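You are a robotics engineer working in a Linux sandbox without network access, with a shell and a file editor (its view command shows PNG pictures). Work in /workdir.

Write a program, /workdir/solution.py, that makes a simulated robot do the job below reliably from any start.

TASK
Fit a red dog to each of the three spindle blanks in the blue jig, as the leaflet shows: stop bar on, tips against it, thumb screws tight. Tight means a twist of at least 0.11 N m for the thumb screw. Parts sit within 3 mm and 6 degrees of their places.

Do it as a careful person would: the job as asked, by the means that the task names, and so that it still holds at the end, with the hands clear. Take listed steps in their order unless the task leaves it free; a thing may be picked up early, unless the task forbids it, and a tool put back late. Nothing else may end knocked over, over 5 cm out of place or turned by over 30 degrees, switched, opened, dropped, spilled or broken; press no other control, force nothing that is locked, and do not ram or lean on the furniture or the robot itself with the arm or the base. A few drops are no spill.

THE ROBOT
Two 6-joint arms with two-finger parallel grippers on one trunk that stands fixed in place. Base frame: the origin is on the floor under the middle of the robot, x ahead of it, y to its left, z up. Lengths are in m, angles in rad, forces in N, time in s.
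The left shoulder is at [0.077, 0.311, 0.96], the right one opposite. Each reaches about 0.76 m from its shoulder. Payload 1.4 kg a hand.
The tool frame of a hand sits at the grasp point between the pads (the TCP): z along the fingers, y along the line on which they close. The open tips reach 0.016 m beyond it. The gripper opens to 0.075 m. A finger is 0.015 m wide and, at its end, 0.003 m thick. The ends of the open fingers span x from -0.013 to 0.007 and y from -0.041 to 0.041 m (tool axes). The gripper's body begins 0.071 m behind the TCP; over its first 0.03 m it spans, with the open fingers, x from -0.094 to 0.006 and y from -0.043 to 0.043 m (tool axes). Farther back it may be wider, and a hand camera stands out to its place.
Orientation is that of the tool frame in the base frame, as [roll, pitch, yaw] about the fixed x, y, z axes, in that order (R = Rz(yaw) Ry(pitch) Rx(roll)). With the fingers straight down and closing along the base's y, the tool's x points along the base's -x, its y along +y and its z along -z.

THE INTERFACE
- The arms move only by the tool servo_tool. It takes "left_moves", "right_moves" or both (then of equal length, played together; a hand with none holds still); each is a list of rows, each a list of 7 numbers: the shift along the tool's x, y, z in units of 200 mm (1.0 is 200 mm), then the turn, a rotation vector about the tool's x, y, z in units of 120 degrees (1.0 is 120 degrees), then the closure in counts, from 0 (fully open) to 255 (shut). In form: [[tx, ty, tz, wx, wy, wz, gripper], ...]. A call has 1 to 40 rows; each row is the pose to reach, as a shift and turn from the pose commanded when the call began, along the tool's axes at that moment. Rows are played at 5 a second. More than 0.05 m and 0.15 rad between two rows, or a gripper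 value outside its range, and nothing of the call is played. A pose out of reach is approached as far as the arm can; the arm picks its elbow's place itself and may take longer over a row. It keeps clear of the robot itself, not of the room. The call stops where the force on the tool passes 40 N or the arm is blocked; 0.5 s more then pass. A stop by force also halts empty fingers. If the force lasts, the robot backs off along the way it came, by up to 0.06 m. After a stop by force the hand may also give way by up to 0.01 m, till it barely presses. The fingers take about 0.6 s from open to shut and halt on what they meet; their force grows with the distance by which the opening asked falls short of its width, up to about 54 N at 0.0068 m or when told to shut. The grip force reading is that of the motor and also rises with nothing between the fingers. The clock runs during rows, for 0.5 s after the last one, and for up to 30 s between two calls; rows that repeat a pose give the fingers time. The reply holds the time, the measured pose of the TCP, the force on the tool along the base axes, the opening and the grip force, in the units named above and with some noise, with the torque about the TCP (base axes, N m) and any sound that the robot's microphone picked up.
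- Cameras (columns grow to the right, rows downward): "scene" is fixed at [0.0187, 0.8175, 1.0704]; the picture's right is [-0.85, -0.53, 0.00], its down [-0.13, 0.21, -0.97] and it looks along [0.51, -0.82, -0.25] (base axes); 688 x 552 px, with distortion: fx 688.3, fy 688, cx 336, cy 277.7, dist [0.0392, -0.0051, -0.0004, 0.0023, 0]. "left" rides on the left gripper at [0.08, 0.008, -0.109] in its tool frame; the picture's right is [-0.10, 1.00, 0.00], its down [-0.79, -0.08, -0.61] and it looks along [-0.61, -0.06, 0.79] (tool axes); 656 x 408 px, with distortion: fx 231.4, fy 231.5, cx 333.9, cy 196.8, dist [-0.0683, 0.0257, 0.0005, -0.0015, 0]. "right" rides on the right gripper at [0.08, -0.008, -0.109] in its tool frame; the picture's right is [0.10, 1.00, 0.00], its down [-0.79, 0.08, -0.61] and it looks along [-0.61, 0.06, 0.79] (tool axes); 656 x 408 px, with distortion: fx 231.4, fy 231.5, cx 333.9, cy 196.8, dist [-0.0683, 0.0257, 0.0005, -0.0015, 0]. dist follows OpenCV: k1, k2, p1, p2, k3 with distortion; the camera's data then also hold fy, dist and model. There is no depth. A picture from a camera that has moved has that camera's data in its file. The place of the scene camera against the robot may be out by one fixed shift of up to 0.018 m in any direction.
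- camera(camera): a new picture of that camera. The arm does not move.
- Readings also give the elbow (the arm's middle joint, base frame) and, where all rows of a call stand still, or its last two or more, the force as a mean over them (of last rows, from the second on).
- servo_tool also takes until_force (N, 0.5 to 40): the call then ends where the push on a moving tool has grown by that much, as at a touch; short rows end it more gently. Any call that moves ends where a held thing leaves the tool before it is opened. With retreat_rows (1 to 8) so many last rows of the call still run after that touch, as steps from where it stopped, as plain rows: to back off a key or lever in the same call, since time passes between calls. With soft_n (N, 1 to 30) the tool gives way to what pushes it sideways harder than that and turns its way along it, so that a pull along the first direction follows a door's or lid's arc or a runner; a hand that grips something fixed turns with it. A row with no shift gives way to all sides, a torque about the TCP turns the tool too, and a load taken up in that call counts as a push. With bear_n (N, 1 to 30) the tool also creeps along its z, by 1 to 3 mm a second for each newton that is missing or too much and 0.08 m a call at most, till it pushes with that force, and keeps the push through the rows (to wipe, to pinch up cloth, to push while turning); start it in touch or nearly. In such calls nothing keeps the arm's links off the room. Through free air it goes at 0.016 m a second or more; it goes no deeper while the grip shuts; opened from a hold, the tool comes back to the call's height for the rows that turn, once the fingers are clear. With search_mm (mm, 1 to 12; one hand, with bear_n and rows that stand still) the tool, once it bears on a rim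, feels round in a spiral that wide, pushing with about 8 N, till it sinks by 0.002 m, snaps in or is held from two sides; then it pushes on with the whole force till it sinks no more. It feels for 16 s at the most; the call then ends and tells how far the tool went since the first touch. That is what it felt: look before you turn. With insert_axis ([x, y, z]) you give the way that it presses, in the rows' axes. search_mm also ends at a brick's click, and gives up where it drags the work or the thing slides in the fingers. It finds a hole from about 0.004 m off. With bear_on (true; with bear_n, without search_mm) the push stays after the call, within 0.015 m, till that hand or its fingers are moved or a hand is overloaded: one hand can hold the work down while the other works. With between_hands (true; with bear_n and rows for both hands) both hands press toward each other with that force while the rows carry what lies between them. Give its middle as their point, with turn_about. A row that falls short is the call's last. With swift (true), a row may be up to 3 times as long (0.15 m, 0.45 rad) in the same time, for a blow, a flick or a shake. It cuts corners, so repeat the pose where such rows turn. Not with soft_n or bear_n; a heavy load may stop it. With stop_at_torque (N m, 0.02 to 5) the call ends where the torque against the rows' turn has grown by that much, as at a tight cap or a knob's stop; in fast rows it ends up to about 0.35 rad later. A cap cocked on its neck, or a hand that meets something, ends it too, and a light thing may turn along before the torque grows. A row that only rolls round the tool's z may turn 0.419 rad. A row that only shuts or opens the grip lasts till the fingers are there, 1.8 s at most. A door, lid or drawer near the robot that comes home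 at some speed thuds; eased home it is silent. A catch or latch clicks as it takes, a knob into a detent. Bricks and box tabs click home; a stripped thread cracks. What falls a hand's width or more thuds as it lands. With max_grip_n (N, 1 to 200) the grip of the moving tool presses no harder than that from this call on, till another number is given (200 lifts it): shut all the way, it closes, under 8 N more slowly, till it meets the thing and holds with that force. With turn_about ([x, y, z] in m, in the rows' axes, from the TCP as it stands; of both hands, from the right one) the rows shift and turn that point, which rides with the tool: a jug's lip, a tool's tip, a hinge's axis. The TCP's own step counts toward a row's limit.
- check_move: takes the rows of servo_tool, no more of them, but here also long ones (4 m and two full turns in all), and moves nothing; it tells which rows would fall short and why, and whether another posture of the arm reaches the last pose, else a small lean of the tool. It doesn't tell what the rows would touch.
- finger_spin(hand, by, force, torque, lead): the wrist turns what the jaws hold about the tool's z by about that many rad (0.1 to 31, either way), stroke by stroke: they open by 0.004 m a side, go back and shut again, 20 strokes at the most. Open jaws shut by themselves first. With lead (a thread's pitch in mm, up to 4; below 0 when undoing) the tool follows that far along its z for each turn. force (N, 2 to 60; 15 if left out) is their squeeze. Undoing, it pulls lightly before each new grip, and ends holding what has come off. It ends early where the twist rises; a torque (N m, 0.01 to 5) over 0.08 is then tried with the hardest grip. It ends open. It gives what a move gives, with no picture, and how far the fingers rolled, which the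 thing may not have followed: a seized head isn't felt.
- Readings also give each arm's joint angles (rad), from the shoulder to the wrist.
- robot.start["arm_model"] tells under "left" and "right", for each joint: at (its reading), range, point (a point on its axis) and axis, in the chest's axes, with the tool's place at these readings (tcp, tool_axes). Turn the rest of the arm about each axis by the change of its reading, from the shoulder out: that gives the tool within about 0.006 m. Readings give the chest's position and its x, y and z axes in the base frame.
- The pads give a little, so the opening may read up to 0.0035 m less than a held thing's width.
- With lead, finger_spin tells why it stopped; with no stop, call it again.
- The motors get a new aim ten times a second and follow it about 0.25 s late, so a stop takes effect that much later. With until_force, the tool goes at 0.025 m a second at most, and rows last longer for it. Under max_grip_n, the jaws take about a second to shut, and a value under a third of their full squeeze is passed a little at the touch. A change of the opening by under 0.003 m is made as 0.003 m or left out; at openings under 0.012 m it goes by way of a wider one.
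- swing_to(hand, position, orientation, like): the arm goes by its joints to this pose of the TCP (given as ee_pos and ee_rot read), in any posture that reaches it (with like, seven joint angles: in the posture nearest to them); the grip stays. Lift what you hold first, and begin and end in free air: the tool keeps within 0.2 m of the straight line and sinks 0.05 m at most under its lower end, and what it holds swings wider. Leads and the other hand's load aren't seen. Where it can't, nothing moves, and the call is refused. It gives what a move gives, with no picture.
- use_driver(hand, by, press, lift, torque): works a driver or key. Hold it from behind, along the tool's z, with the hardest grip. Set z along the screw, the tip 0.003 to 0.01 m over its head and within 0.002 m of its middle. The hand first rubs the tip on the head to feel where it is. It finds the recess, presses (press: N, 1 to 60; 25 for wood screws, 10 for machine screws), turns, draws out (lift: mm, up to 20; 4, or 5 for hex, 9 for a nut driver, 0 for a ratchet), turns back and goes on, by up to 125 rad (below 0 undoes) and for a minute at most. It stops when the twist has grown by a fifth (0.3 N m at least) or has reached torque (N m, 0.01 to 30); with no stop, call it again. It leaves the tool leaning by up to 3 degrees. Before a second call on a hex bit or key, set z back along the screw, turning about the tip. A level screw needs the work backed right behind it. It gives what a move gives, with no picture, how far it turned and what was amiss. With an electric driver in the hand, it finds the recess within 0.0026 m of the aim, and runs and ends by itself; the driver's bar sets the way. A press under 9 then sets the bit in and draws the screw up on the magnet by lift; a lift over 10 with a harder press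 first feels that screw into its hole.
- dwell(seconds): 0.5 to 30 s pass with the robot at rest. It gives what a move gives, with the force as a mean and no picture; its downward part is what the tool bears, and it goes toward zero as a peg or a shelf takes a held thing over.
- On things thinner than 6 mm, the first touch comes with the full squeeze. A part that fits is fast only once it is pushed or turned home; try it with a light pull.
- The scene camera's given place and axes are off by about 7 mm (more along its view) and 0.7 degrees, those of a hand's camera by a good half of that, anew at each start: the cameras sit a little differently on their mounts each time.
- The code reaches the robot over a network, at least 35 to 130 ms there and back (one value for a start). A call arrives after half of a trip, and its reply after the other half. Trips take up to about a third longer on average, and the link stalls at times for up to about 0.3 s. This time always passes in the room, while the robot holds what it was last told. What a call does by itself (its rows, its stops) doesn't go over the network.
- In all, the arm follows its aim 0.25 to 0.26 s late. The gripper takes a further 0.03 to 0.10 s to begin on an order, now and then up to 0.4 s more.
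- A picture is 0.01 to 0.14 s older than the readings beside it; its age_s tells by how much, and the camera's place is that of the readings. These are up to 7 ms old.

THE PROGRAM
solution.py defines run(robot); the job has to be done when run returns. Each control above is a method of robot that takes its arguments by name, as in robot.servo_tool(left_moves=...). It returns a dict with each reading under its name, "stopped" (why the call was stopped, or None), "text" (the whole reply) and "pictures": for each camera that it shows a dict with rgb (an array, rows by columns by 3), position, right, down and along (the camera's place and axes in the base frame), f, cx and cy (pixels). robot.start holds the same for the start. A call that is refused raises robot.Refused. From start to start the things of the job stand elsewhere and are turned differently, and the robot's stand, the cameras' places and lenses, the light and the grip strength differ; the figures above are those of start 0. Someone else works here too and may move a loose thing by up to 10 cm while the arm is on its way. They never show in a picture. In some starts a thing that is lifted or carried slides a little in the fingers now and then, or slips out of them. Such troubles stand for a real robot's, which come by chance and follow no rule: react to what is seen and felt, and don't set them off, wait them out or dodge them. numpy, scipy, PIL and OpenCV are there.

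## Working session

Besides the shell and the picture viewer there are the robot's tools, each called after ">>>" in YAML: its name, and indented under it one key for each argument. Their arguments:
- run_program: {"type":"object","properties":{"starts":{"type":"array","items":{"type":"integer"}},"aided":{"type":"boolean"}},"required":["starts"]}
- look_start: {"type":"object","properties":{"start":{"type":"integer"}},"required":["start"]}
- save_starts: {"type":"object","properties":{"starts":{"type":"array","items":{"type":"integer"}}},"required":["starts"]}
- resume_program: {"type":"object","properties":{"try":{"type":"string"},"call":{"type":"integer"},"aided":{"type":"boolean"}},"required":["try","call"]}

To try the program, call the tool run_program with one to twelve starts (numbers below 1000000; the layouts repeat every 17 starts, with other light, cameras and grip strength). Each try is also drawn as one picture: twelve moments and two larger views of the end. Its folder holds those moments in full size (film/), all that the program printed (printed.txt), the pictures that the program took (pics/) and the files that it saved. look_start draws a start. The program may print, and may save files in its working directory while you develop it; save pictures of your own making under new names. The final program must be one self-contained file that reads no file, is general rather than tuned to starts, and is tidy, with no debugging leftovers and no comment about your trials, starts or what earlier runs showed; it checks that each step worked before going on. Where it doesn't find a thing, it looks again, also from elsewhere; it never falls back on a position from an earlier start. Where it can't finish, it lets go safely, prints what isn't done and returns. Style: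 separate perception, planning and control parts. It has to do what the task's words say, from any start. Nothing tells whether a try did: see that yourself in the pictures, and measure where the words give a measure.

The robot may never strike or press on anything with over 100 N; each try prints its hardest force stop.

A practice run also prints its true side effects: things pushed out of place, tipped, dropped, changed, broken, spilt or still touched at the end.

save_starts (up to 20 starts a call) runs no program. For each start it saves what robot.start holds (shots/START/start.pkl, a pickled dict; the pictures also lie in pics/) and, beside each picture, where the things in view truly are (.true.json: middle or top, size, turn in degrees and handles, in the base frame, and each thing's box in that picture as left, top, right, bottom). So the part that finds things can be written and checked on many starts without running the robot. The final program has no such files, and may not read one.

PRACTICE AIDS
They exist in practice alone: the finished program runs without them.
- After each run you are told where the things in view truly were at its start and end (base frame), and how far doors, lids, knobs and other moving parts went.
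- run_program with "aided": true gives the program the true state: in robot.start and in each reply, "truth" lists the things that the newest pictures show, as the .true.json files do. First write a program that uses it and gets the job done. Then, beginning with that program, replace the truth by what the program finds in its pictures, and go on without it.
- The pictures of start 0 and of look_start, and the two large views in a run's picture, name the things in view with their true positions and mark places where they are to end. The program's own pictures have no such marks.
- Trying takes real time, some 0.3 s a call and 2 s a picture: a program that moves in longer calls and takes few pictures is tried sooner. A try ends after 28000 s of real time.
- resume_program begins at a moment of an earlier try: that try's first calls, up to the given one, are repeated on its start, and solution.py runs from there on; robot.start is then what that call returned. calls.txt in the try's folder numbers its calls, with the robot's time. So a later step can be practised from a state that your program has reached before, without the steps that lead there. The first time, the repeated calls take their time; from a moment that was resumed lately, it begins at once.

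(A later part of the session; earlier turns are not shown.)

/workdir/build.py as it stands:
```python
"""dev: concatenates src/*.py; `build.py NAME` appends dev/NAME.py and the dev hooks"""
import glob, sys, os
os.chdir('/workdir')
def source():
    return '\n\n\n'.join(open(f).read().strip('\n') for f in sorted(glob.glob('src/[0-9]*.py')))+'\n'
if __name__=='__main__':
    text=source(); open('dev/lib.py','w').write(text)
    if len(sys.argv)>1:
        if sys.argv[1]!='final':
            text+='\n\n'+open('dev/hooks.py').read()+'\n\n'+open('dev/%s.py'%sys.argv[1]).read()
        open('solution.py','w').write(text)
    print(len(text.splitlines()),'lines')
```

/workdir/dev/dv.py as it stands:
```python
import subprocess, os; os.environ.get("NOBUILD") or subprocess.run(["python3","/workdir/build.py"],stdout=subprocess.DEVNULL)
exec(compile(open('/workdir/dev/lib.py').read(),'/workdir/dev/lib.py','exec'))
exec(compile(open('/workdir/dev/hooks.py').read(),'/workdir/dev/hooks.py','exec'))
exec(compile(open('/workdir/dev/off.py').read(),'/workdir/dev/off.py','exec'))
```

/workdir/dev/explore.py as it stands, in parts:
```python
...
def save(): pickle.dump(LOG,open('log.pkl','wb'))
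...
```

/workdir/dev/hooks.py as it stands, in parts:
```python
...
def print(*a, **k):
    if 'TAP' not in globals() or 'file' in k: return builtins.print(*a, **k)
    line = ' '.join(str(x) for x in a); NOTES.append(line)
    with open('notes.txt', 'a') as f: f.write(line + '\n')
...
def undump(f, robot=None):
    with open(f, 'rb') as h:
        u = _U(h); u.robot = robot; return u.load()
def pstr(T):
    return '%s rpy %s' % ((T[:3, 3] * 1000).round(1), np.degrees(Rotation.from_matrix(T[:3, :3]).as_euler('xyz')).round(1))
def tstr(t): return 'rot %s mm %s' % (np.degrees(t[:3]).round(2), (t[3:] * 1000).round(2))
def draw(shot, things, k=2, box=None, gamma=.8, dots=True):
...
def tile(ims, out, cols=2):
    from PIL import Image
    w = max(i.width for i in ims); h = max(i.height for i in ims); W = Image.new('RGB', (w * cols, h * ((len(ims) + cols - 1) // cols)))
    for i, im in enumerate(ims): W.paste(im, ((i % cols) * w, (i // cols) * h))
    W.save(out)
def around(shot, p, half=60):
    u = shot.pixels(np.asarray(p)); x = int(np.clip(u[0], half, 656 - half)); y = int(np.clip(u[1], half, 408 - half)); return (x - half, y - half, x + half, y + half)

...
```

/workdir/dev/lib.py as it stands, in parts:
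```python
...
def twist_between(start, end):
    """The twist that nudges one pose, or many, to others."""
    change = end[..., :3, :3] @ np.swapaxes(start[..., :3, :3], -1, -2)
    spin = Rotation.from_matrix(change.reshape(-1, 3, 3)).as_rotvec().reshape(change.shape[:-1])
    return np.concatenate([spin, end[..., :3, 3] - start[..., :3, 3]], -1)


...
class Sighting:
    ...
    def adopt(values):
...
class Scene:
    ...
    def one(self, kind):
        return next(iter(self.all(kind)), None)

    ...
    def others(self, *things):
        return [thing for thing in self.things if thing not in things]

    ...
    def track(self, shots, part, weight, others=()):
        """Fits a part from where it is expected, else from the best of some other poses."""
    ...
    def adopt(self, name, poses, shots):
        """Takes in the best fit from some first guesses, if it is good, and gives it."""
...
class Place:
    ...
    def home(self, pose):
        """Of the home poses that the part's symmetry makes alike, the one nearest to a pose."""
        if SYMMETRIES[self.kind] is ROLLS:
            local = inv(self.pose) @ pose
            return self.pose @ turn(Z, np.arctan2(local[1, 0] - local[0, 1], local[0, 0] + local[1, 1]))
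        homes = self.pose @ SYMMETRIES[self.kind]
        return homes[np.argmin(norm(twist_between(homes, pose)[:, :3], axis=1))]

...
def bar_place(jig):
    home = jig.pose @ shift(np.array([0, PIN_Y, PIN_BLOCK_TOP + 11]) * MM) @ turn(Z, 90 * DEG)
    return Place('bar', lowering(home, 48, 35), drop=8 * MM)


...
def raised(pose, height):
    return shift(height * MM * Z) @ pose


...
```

```bash
cd /workdir; sed -n 11,45p runs/034_start9/notes.txt | cut -c1-170; ls runs/034_start9 | grep -E "tr_(09|1[0-3]).*jpg" | tr '\n' ' '; cat > /tmp/mt.py <<'E'
import sys
from PIL import Image
d=sys.argv[1]; fs=['/workdir/runs/%s/tr_%03d.jpg'%(d,int(n)) for n in sys.argv[2:]]
ims=[Image.open(f) for f in fs]
ims=[i.resize((i.width*3//4,i.height*3//4)) for i in ims]
w,h=max(i.width for i in ims),ims[0].height
c=1620//w
W=Image.new('RGB',(c*w,h*((len(ims)+c-1)//c)))
for k,i in enumerate(ims): W.paste(i,((k%c)*w,(k//c)*h))
W.save('/tmp/a.png')
E
cat > /tmp/v5.py <<'E'
exec(open('/workdir/dev/dv.py').read())
import glob
for f in sorted(glob.glob('runs/034_start9/tr_*.pkl')):
    n=int(f[-7:-4]) if f[-8]=='_' else 9999
    if 100<n<220:
        sc,shots,part,a,k=undump(f)
        if len(shots)<2: continue
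        sc.track(shots,part,*a,**k); pl=bar_place(sc.one('jig')); print(n,tstr(twist_between(raised(pl.home(part.pose),28.5),part.pose)))
E
python3 /tmp/v5.py
```

```text
checkpoint 64 finding_the_things clock 131.5 cpu 68
#71 adopt bar 0.6223 556 [635.6 323.4 763.2] rpy [ 0.7 -1.2  0.7]
#71 plan left 3.211 True [-0.   2.7 14.9] rpy [180.  18.  90.] (-0.06 1.12 1 0.74 1.26 -1.62)
#88 approach rot [ 0.32 -1.45 -0.02] mm [5.8  1.53 5.71]
#89 gap 0.0155 0.016 rot [ 0.37 -1.07 -0.12] mm [4.31 1.63 6.86]
#91 hold ((0.53 182) (0.46 154) (0.5 146) (0.55 211)) rot [-1.58 -0.12  0.55] mm [ 0.07 -0.19 -0.07]
#102 bar miss [-2.72 -0.93 -0.48]
#110 bar miss [ 4.95 -0.3  -0.55]
#118 bar miss [ 6.78  1.25 -0.14]
#126 bar miss [-4.17  1.14 -0.21]
#134 bar miss [ 4.54 -1.07 -0.51]
stop bar: the bar does not go on the pins
checkpoint 135 setback clock 272.2 cpu 92
#140 hold ((0.65 171) (0.63 182) (0.64 126) (0.66 157)) rot [-0.33  1.46  0.54] mm [ 1.04  0.27 -0.96]
#141 hold ((0.67 168) (0.58 144) (0.59 182) (0.37 141)) rot [-0.02  0.06 -0.04] mm [ 0.2   0.03 -0.69]
#152 bar miss [ 0.72  0.55 -0.41]
#160 bar miss [ 0.22 -1.46 -0.18]
#168 bar miss [-2.08 -1.03 -0.28]
#176 bar miss [-1.05  1.09 -0.33]
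#184 bar miss [ 0.17  1.94 -0.44]
stop bar: the bar does not go on the pins
checkpoint 185 setback clock 338.7 cpu 103
#190 hold ((0.75 163) (0.52 156) (0.69 159) (0.73 159)) rot [ 0.33 -2.96 -0.47] mm [-1.36  0.31 -1.9 ]
#191 hold ((0.78 163) (0.71 165) (0.52 147) (0.63 165)) rot [ 0.05  0.18 -0.05] mm [ 0.27  0.03 -0.44]
#202 bar miss [ 5.82  1.68 -0.23]
#210 bar miss [ -0.28   0.54 -14.61]
#216 confirm bar True rot [ 1.57  0.   -0.09] mm [-0.34 -0.04  0.5 ]
checkpoint 216 stop_bar clock 379.2 cpu 108
#224 adopt dog 0.8367 392 [566.5 262.4 798.6] rpy [ 1.5  0.1 90.5]
#224 plan left 0.4893 True [-0.   3.1  8.3] rpy [180.  30.  90.] (0.08 0.79 1.51 0.37 1.61 0.08)
#235 approach rot [-0.15 -0.16  0.01] mm [0.69 0.48 0.45]
#236 gap 0.0117 0.0118 rot [-0.15 -0.16  0.01] mm [0.78 0.58 0.54]
#238 hold ((0.93 168) (0.96 165) (0.83 186) (0.84 188)) rot [ 0.52 -2.85 -0.21] mm [-2.68 -0.11  1.61]
#249 tip miss [-0.86  0.66 -1.19] [-0.71  0.7   0.  ] (0.29 0.83 1.32 0.45 1.68 0.3)
#250 dog down rot [-0.2   0.26  0.18] mm [-0.47 -0.46 -0.96] [0.2 0.2 4.8]
tr_098.jpg tr_1012.jpg tr_1014.jpg tr_102.jpg tr_1044.jpg tr_1046.jpg tr_106.jpg tr_1062.jpg tr_1066.jpg tr_1072.jpg tr_1075.jpg tr_1077.jpg tr_1084.jpg tr_1090.jpg tr_1096.jpg tr_110.jpg tr_1102.jpg tr_1108.jpg tr_1114.jpg tr_1120.jpg tr_1126.jpg tr_1132.jpg tr_1138.jpg tr_114.jpg tr_1144.jpg tr_1150.jpg tr_1156.jpg tr_1162.jpg tr_1168.jpg tr_1174.jpg tr_118.jpg tr_1180.jpg tr_1191.jpg tr_1202.jpg tr_1213.jpg tr_122.jpg tr_1220.jpg tr_126.jpg tr_130.jpg tr_134.jpg 102 rot [-0.07 -0.26 -0.71] mm [-2.72 -0.93 -0.48]
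106 rot [ 0.26 -0.19 -0.01] mm [ 5.32 -0.2  11.01]
110 rot [-0.25 -0.47 -0.34] mm [ 4.95 -0.3  -0.55]
114 rot [-0.46  0.12  0.68] mm [ 3.8   1.26 11.24]
118 rot [-0.03  0.03  0.7 ] mm [ 6.78  1.25 -0.14]
122 rot [0.12 0.59 0.03] mm [-5.05  1.1   6.92]
126 rot [0.46 0.12 0.33] mm [-4.17  1.14 -0.21]
130 rot [ 0.34  0.27 -0.01] mm [-2.17 -0.33  9.03]
134 rot [ 0.36 -0.18 -0.58] mm [ 4.54 -1.07 -0.51]
148 rot [-1.18 -1.92  0.61] mm [-1.11 -2.21  9.35]
152 rot [-0.44 -0.46  0.18] mm [ 0.72  0.55 -0.41]
156 rot [0.17 0.19 0.05] mm [4.09 1.33 8.03]
160 rot [-0.79 -0.38  0.19] mm [ 0.22 -1.46 -0.18]
164 rot [ 0.15  0.03 -0.15] mm [-2.    1.14  9.66]
168 rot [ 0.9   0.02 -0.19] mm [-2.08 -1.03 -0.28]
172 rot [-0.14 -0.27 -0.08] mm [-0.97  0.45 11.05]
176 rot [ 0.27 -0.08  0.06] mm [-1.05  1.09 -0.33]
180 rot [0.28 0.04 0.06] mm [-0.47  1.22  9.04]
184 rot [ 0.46 -0.12 -0.02] mm [ 0.17  1.94 -0.44]
198 rot [ 0.16  2.68 -0.57] mm [ 3.17 -0.37  8.55]
202 rot [-0.15 -0.12  0.17] mm [ 5.82  1.68 -0.23]
206 rot [-0.17  0.33  0.07] mm [4.78 0.01 6.67]
210 rot [-0.29  0.18  0.01] mm [ -0.28   0.54 -14.61]
216 rot [ 1.57  0.   -0.09] mm [ -0.34  -0.04 -28.  ]
```

```bash
cd /workdir; cat > /tmp/v6.py <<'E'
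exec(open('/workdir/dev/dv.py').read())
import glob
f=glob.glob('runs/034_start9/adopt_071*')[0]
sc,(name,poses,shots),kw=undump(f)
p=sc.adopt(name,poses,shots)
ims=[draw(sh,sc.things,2.2,around(sh,p.middle,120)) for sh in shots]
print(pstr(sc.one('dog board').pose),pstr(sc.one('jig').pose))
for n in (74,76,102,110):
    sc,shots,part,a,k=undump('runs/034_start9/tr_%03d.pkl'%n); sc.track(shots,part,*a,**k)
    ims+=[draw(sh,sc.others(part)+[part],2.2,around(sh,part.middle,120)) for sh in shots]
tile(ims,'/tmp/a.png',3)
E
python3 /tmp/v6.py; awk '$1>70 && $1<135 && $2==0 {printf "%d %s q %.2f %.2f %.2f %.2f %.2f %.2f  mm %.1f %.1f %.1f\n",$1,$3,$6,$7,$8,$9,$10,$11,$30*1e3,$31*1e3,$32*1e3}' runs/034_start9/moves.txt
```

```text
[567.2 322.7 740. ] rpy [ -0.    0.  -90.1] [534.6 141.2 740. ] rpy [0.  0.  0.3]
72 0.035 q -0.06 1.03 1.05 0.78 1.26 -1.62  mm -0.2 -0.5 2.1
75 0.006 q -0.05 1.03 1.16 0.65 1.29 -1.64  mm 1.9 0.9 1.1
77 0.006 q -0.06 1.05 1.16 0.61 1.28 -1.64  mm 3.5 0.2 6.7
79 0.006 q -0.06 1.05 1.16 0.61 1.28 -1.64  mm 4.4 1.1 6.2
81 0.006 q -0.06 1.05 1.16 0.61 1.28 -1.64  mm 4.3 0.7 6.1
83 0.006 q -0.06 1.05 1.16 0.61 1.28 -1.64  mm 5.3 1.1 5.7
85 0.006 q -0.06 1.05 1.16 0.61 1.28 -1.64  mm 4.3 1.1 5.6
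87 0.006 q -0.06 1.05 1.16 0.61 1.28 -1.64  mm 3.9 0.6 5.0
90 0.006 q -0.06 0.99 1.11 0.71 1.28 -1.65  mm -1.5 -0.5 -4.1
92 0.035 q 0.27 0.81 1.20 0.85 1.62 0.27  mm -0.1 -0.1 -3.0
96 0.004 q 0.27 0.82 1.22 0.82 1.62 0.27  mm -0.8 0.4 -0.0
99 0.003 q 0.26 0.90 1.14 0.86 1.61 0.27  mm -2.2 -0.3 3.3
104 0.004 q 0.26 0.89 1.10 0.91 1.61 0.26  mm -0.3 -0.4 1.3
107 0.003 q 0.26 0.88 1.17 0.86 1.61 0.27  mm 0.2 -0.8 3.1
112 0.004 q 0.27 0.86 1.15 0.90 1.61 0.27  mm -0.3 0.4 1.1
115 0.003 q 0.27 0.85 1.22 0.83 1.62 0.27  mm 0.4 1.2 3.1
120 0.004 q 0.27 0.83 1.20 0.87 1.62 0.27  mm -2.8 1.0 -3.1
123 0.003 q 0.27 0.85 1.23 0.83 1.62 0.27  mm -1.9 1.1 3.7
128 0.004 q 0.27 0.84 1.19 0.88 1.62 0.27  mm -1.0 0.1 -0.5
131 0.003 q 0.27 0.85 1.23 0.83 1.61 0.27  mm 0.2 -1.2 3.1
```

View /tmp/a.png

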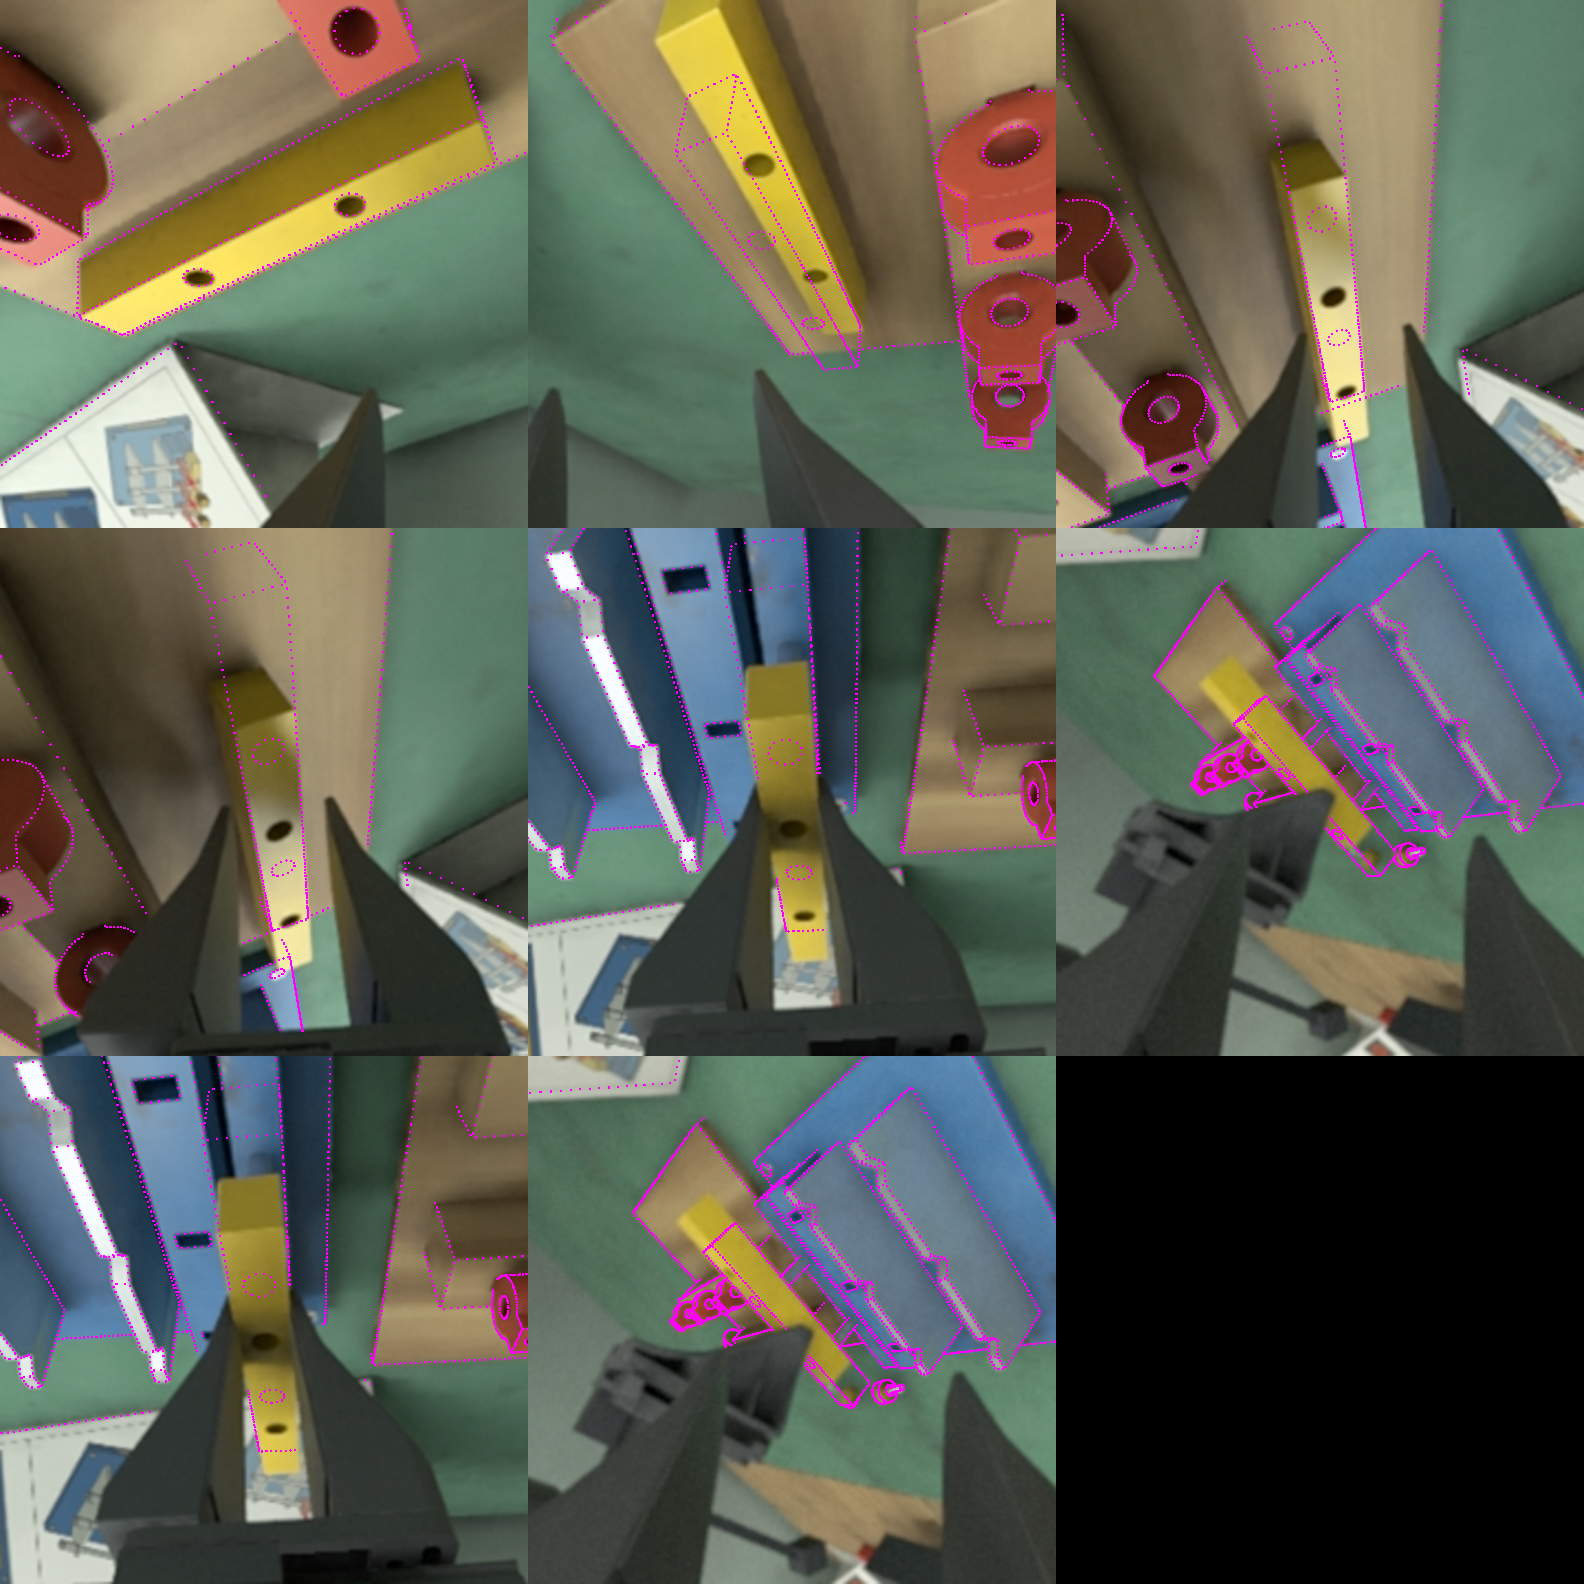

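```bash
cd /workdir; awk '(($1>427 && $1<447)||($1>596&&$1<615)) {printf "%d %d %s q %.2f %.2f %.2f %.2f %.2f %.2f err %.0f %.0f %.0f %.0f %.0f %.0f mm %.1f %.1f %.1f\n",$1,$2,$3,$6,$7,$8,$9,$10,$11,$12*1e3,$13*1e3,$14*1e3,$15*1e3,$16*1e3,$17*1e3,$30*1e3,$31*1e3,$32*1e3}' runs/034_start4/moves.txt; for s in 4 6 7 9 10; do grep -E "plan|approach" runs/034_start$s/notes.txt | paste - - | awk '{print}' | grep -E "rot .*mm \[.* [3-9]\.[0-9 ]+\]$" | cut -c1-200; done; cat > /tmp/v6.py <<'E'
exec(open('/workdir/dev/dv.py').read())
import glob
ims=[]
for d,a,b in (('034_start4',427,445),('034_start4',596,614)):
  for f in sorted(glob.glob('runs/%s/tr_???.pkl'%d)):
    if a<int(f[-7:-4])<b:
        sc,shots,part,aa,k=undump(f); sc.track(shots,part,*aa,**k)
        ims+=[draw(sh,sc.others(part)+[part],1.2) for sh in shots]
tile(ims,'/tmp/a.png',2)
E
python3 /tmp/v6.py
```

```text
428 1 0.035 q 1.08 0.80 1.83 0.74 2.20 -1.22 err 8 4 5 -2 -3 4 mm -3.1 0.3 -2.4
431 1 0.006 q 1.09 0.86 1.83 0.68 2.22 -1.21 err 4 4 -3 -1 -7 2 mm -1.5 1.8 -1.9
433 1 0.006 q 1.09 0.91 1.82 0.66 2.23 -1.19 err 3 -24 3 20 -13 -8 mm -1.8 1.5 6.5
435 1 0.006 q 1.09 0.91 1.82 0.66 2.23 -1.19 err 5 -23 1 22 -9 0 mm -1.7 1.9 7.0
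437 1 0.006 q 1.09 0.91 1.82 0.66 2.23 -1.19 err 6 -20 -3 23 -5 3 mm -1.4 2.5 7.1
439 1 0.006 q 1.09 0.91 1.82 0.66 2.23 -1.19 err 6 -21 -2 22 -5 1 mm -1.4 2.7 7.1
441 1 0.006 q 1.09 0.91 1.82 0.66 2.23 -1.19 err 7 -22 1 18 -2 -2 mm -1.2 2.8 7.3
443 1 0.006 q 1.09 0.91 1.82 0.66 2.23 -1.19 err 6 -20 -3 26 -2 1 mm -1.3 2.4 7.6
446 1 0.006 q 1.10 0.79 1.82 0.78 2.23 -1.20 err -2 2 5 2 -2 -0 mm -1.0 -2.7 -1.4
597 0 0.035 q 0.40 1.18 0.93 1.40 1.35 0.26 err 1 15 -9 1 -1 -1 mm -0.4 -0.2 -4.2
600 0 0.006 q 0.41 1.22 0.92 1.38 1.35 0.25 err -5 7 -8 6 -2 -3 mm 0.6 1.5 -0.8
602 0 0.006 q 0.41 1.24 0.94 1.34 1.35 0.26 err -4 1 -19 25 2 -3 mm 1.1 1.8 5.0
604 0 0.006 q 0.41 1.24 0.94 1.34 1.35 0.26 err -3 -4 -12 18 5 3 mm 1.2 1.5 4.9
606 0 0.006 q 0.41 1.24 0.94 1.34 1.35 0.26 err -3 -3 -15 17 4 3 mm 2.0 1.0 4.7
608 0 0.006 q 0.41 1.24 0.94 1.34 1.35 0.26 err -2 -5 -10 12 5 2 mm 1.8 0.9 4.3
610 0 0.006 q 0.41 1.24 0.94 1.34 1.35 0.26 err -3 -7 -5 9 3 2 mm 1.5 1.0 4.2
612 0 0.006 q 0.41 1.24 0.94 1.34 1.35 0.26 err -3 -4 -12 15 5 2 mm 1.6 1.0 4.5
#427 plan right 1.137 True [-6.6  0.   6.2] rpy [180.  54. 180.] (1.08 0.89 1.83 0.66 2.2 -1.21)	#444 approach rot [-0.07  0.17  0.6 ] mm [-1.67  3.2   8.71]
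#596 plan left 2.938 True [-7.8  0.   4.7] rpy [180.  66. 180.] (0.41 1.24 0.93 1.34 1.34 0.26)	#613 approach rot [ 0.25 -0.11  0.21] mm [2.38 2.12 5.83]
#411 plan left 2.625 True [-7.8  0.   4.7] rpy [180.  66. 180.] (-0.02 1.18 1.07 1.33 1.57 -0.26)	#428 approach rot [ 0.01 -0.78  0.19] mm [2.91 1.16 3.15]
#71 plan left 3.211 True [-0.   2.7 14.9] rpy [180.  18.  90.] (-0.06 1.12 1 0.74 1.26 -1.62)	#88 approach rot [ 0.32 -1.45 -0.02] mm [5.8  1.53 5.71]
#263 plan left 0.3821 True [-0.   1.7  8.8] rpy [180.  18.  90.] (-0.05 0.95 1.16 0.74 1.54 -0.05)	#280 approach rot [ 0.02 -0.61  0.  ] mm [1.68 0.39 4.38]
#1009 plan left 0.6899 True [-5.4  0.   4.5] rpy [180.  54. 180.] (1.08 0.9 1.78 0.71 2.14 -1.16)	#1026 approach rot [ 1.68 -0.06 -0.44] mm [-1.29  3.49  4.41]
#276 plan right 0.5 True [ 4.7  0.  -8.2] rpy [180. -72. 180.] (0.13 1 1.24 0.52 1.37 -1.25)	#293 approach rot [-0.17 -0.32  0.29] mm [2.16 0.81 4.55]
```

View /tmp/a.png

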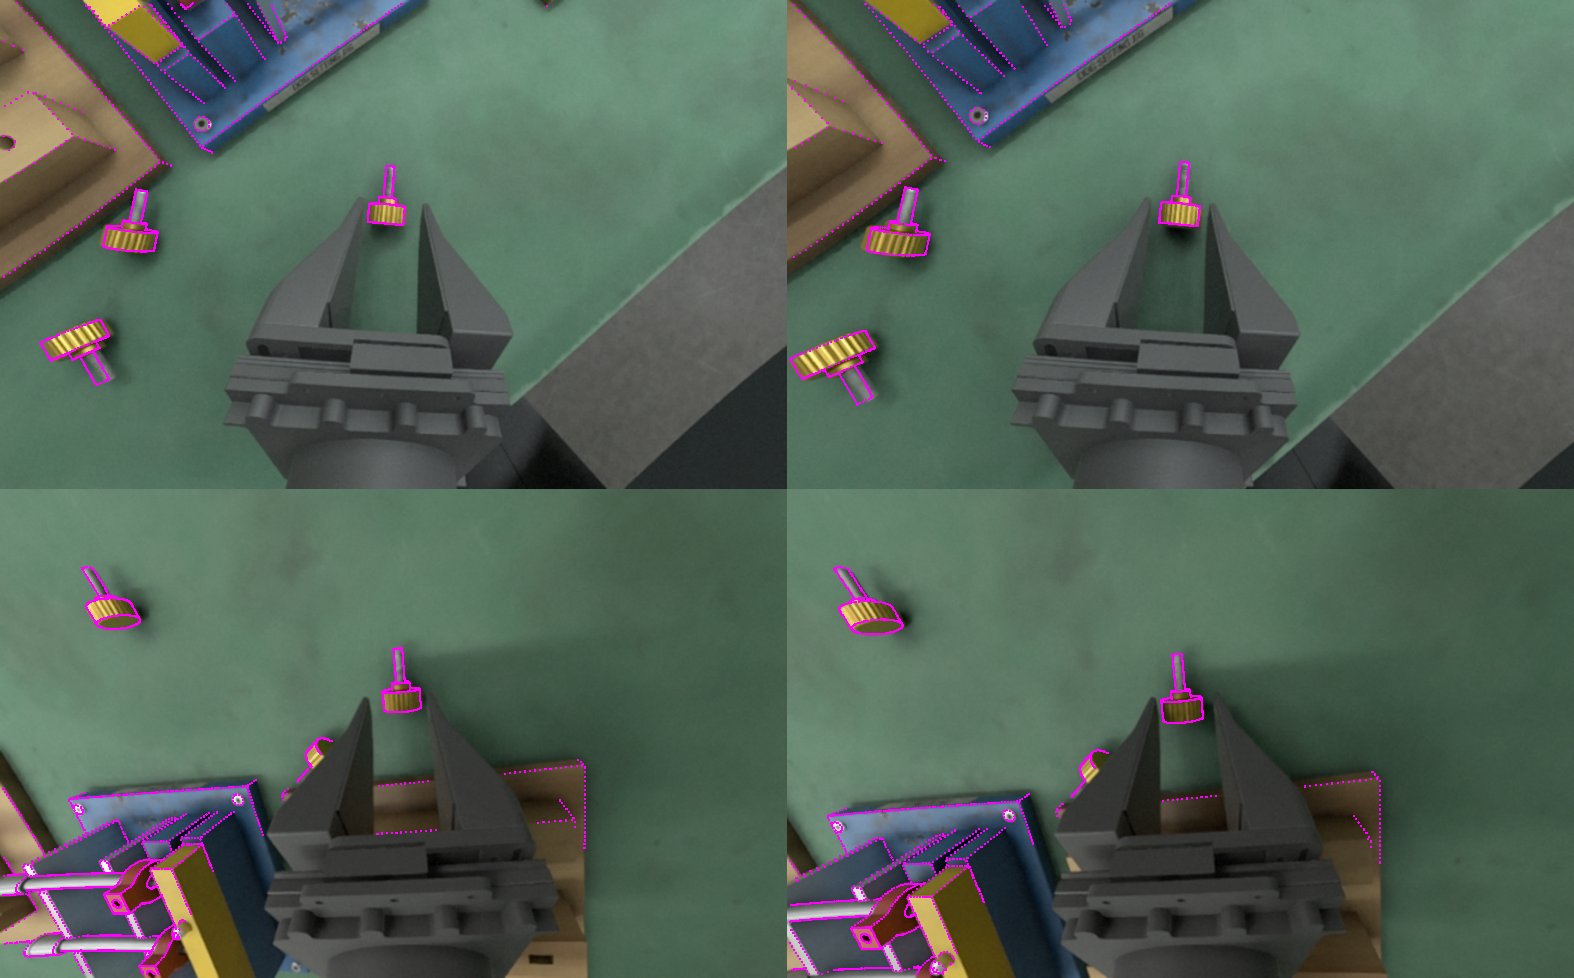

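```bash
cd /workdir; ls; wc -l src/*.py dev/*.py; cat build.py
```

```text
backup
build.py
data
dev
dump_truth.py
par.sh
pics
runs
shots
solution.py
src
start0
    28 src/00_head.py
   143 src/10_geometry.py
   393 src/20_models.py
   275 src/30_vision.py
   115 src/35_calibration.py
   335 src/40_scene.py
   124 src/50_paths.py
   416 src/55_grips.py
   188 src/60_control.py
   112 src/70_cell.py
   191 src/75_handling.py
   181 src/80_fitting.py
   131 src/90_job.py
    21 dev/cam.py
     4 dev/dv.py
     7 dev/ed.py
    50 dev/explore.py
    19 dev/fitblank.py
    21 dev/fitdog.py
    30 dev/fitfing.py
    14 dev/fitjig.py
   143 dev/hooks.py
    43 dev/kin.py
    32 dev/kinerr.py
    17 dev/kp.py
  2656 dev/lib.py
     6 dev/load.py
   110 dev/models0.py
     8 dev/mont.py
    51 dev/off.py
    14 dev/summ.py
    11 dev/t1.py
    18 dev/t10.py
    18 dev/t11.py
     6 dev/t12.py
    12 dev/t13.py
    10 dev/t14.py
    12 dev/t15.py
     9 dev/t2.py
    23 dev/t3.py
    14 dev/t4.py
    18 dev/t5.py
    25 dev/t6.py
    35 dev/t7.py
     6 dev/t8.py
    24 dev/t9.py
   160 dev/vis0.py
     8 dev/x_all.py
    16 dev/x_bar.py
    33 dev/x_ctl.py
    21 dev/x_ctl2.py
    23 dev/x_dog.py
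    23 dev/x_id.py
    21 dev/x_ins.py
    21 dev/x_kick.py
    14 dev/x_rad.py
    16 dev/x_scr.py
    28 dev/x_scr2.py
    18 dev/x_scr3.py
    26 dev/x_settle.py
    13 dev/x_survey.py
    20 dev/zoom.py
  6580 total
"""dev: concatenates src/*.py; `build.py NAME` appends dev/NAME.py and the dev hooks"""
import glob, sys, os
os.chdir('/workdir')
def source():
    return '\n\n\n'.join(open(f).read().strip('\n') for f in sorted(glob.glob('src/[0-9]*.py')))+'\n'
if __name__=='__main__':
    text=source(); open('dev/lib.py','w').write(text)
    if len(sys.argv)>1:
        if sys.argv[1]!='final':
            text+='\n\n'+open('dev/hooks.py').read()+'\n\n'+open('dev/%s.py'%sys.argv[1]).read()
        open('solution.py','w').write(text)
    print(len(text.splitlines()),'lines')
```

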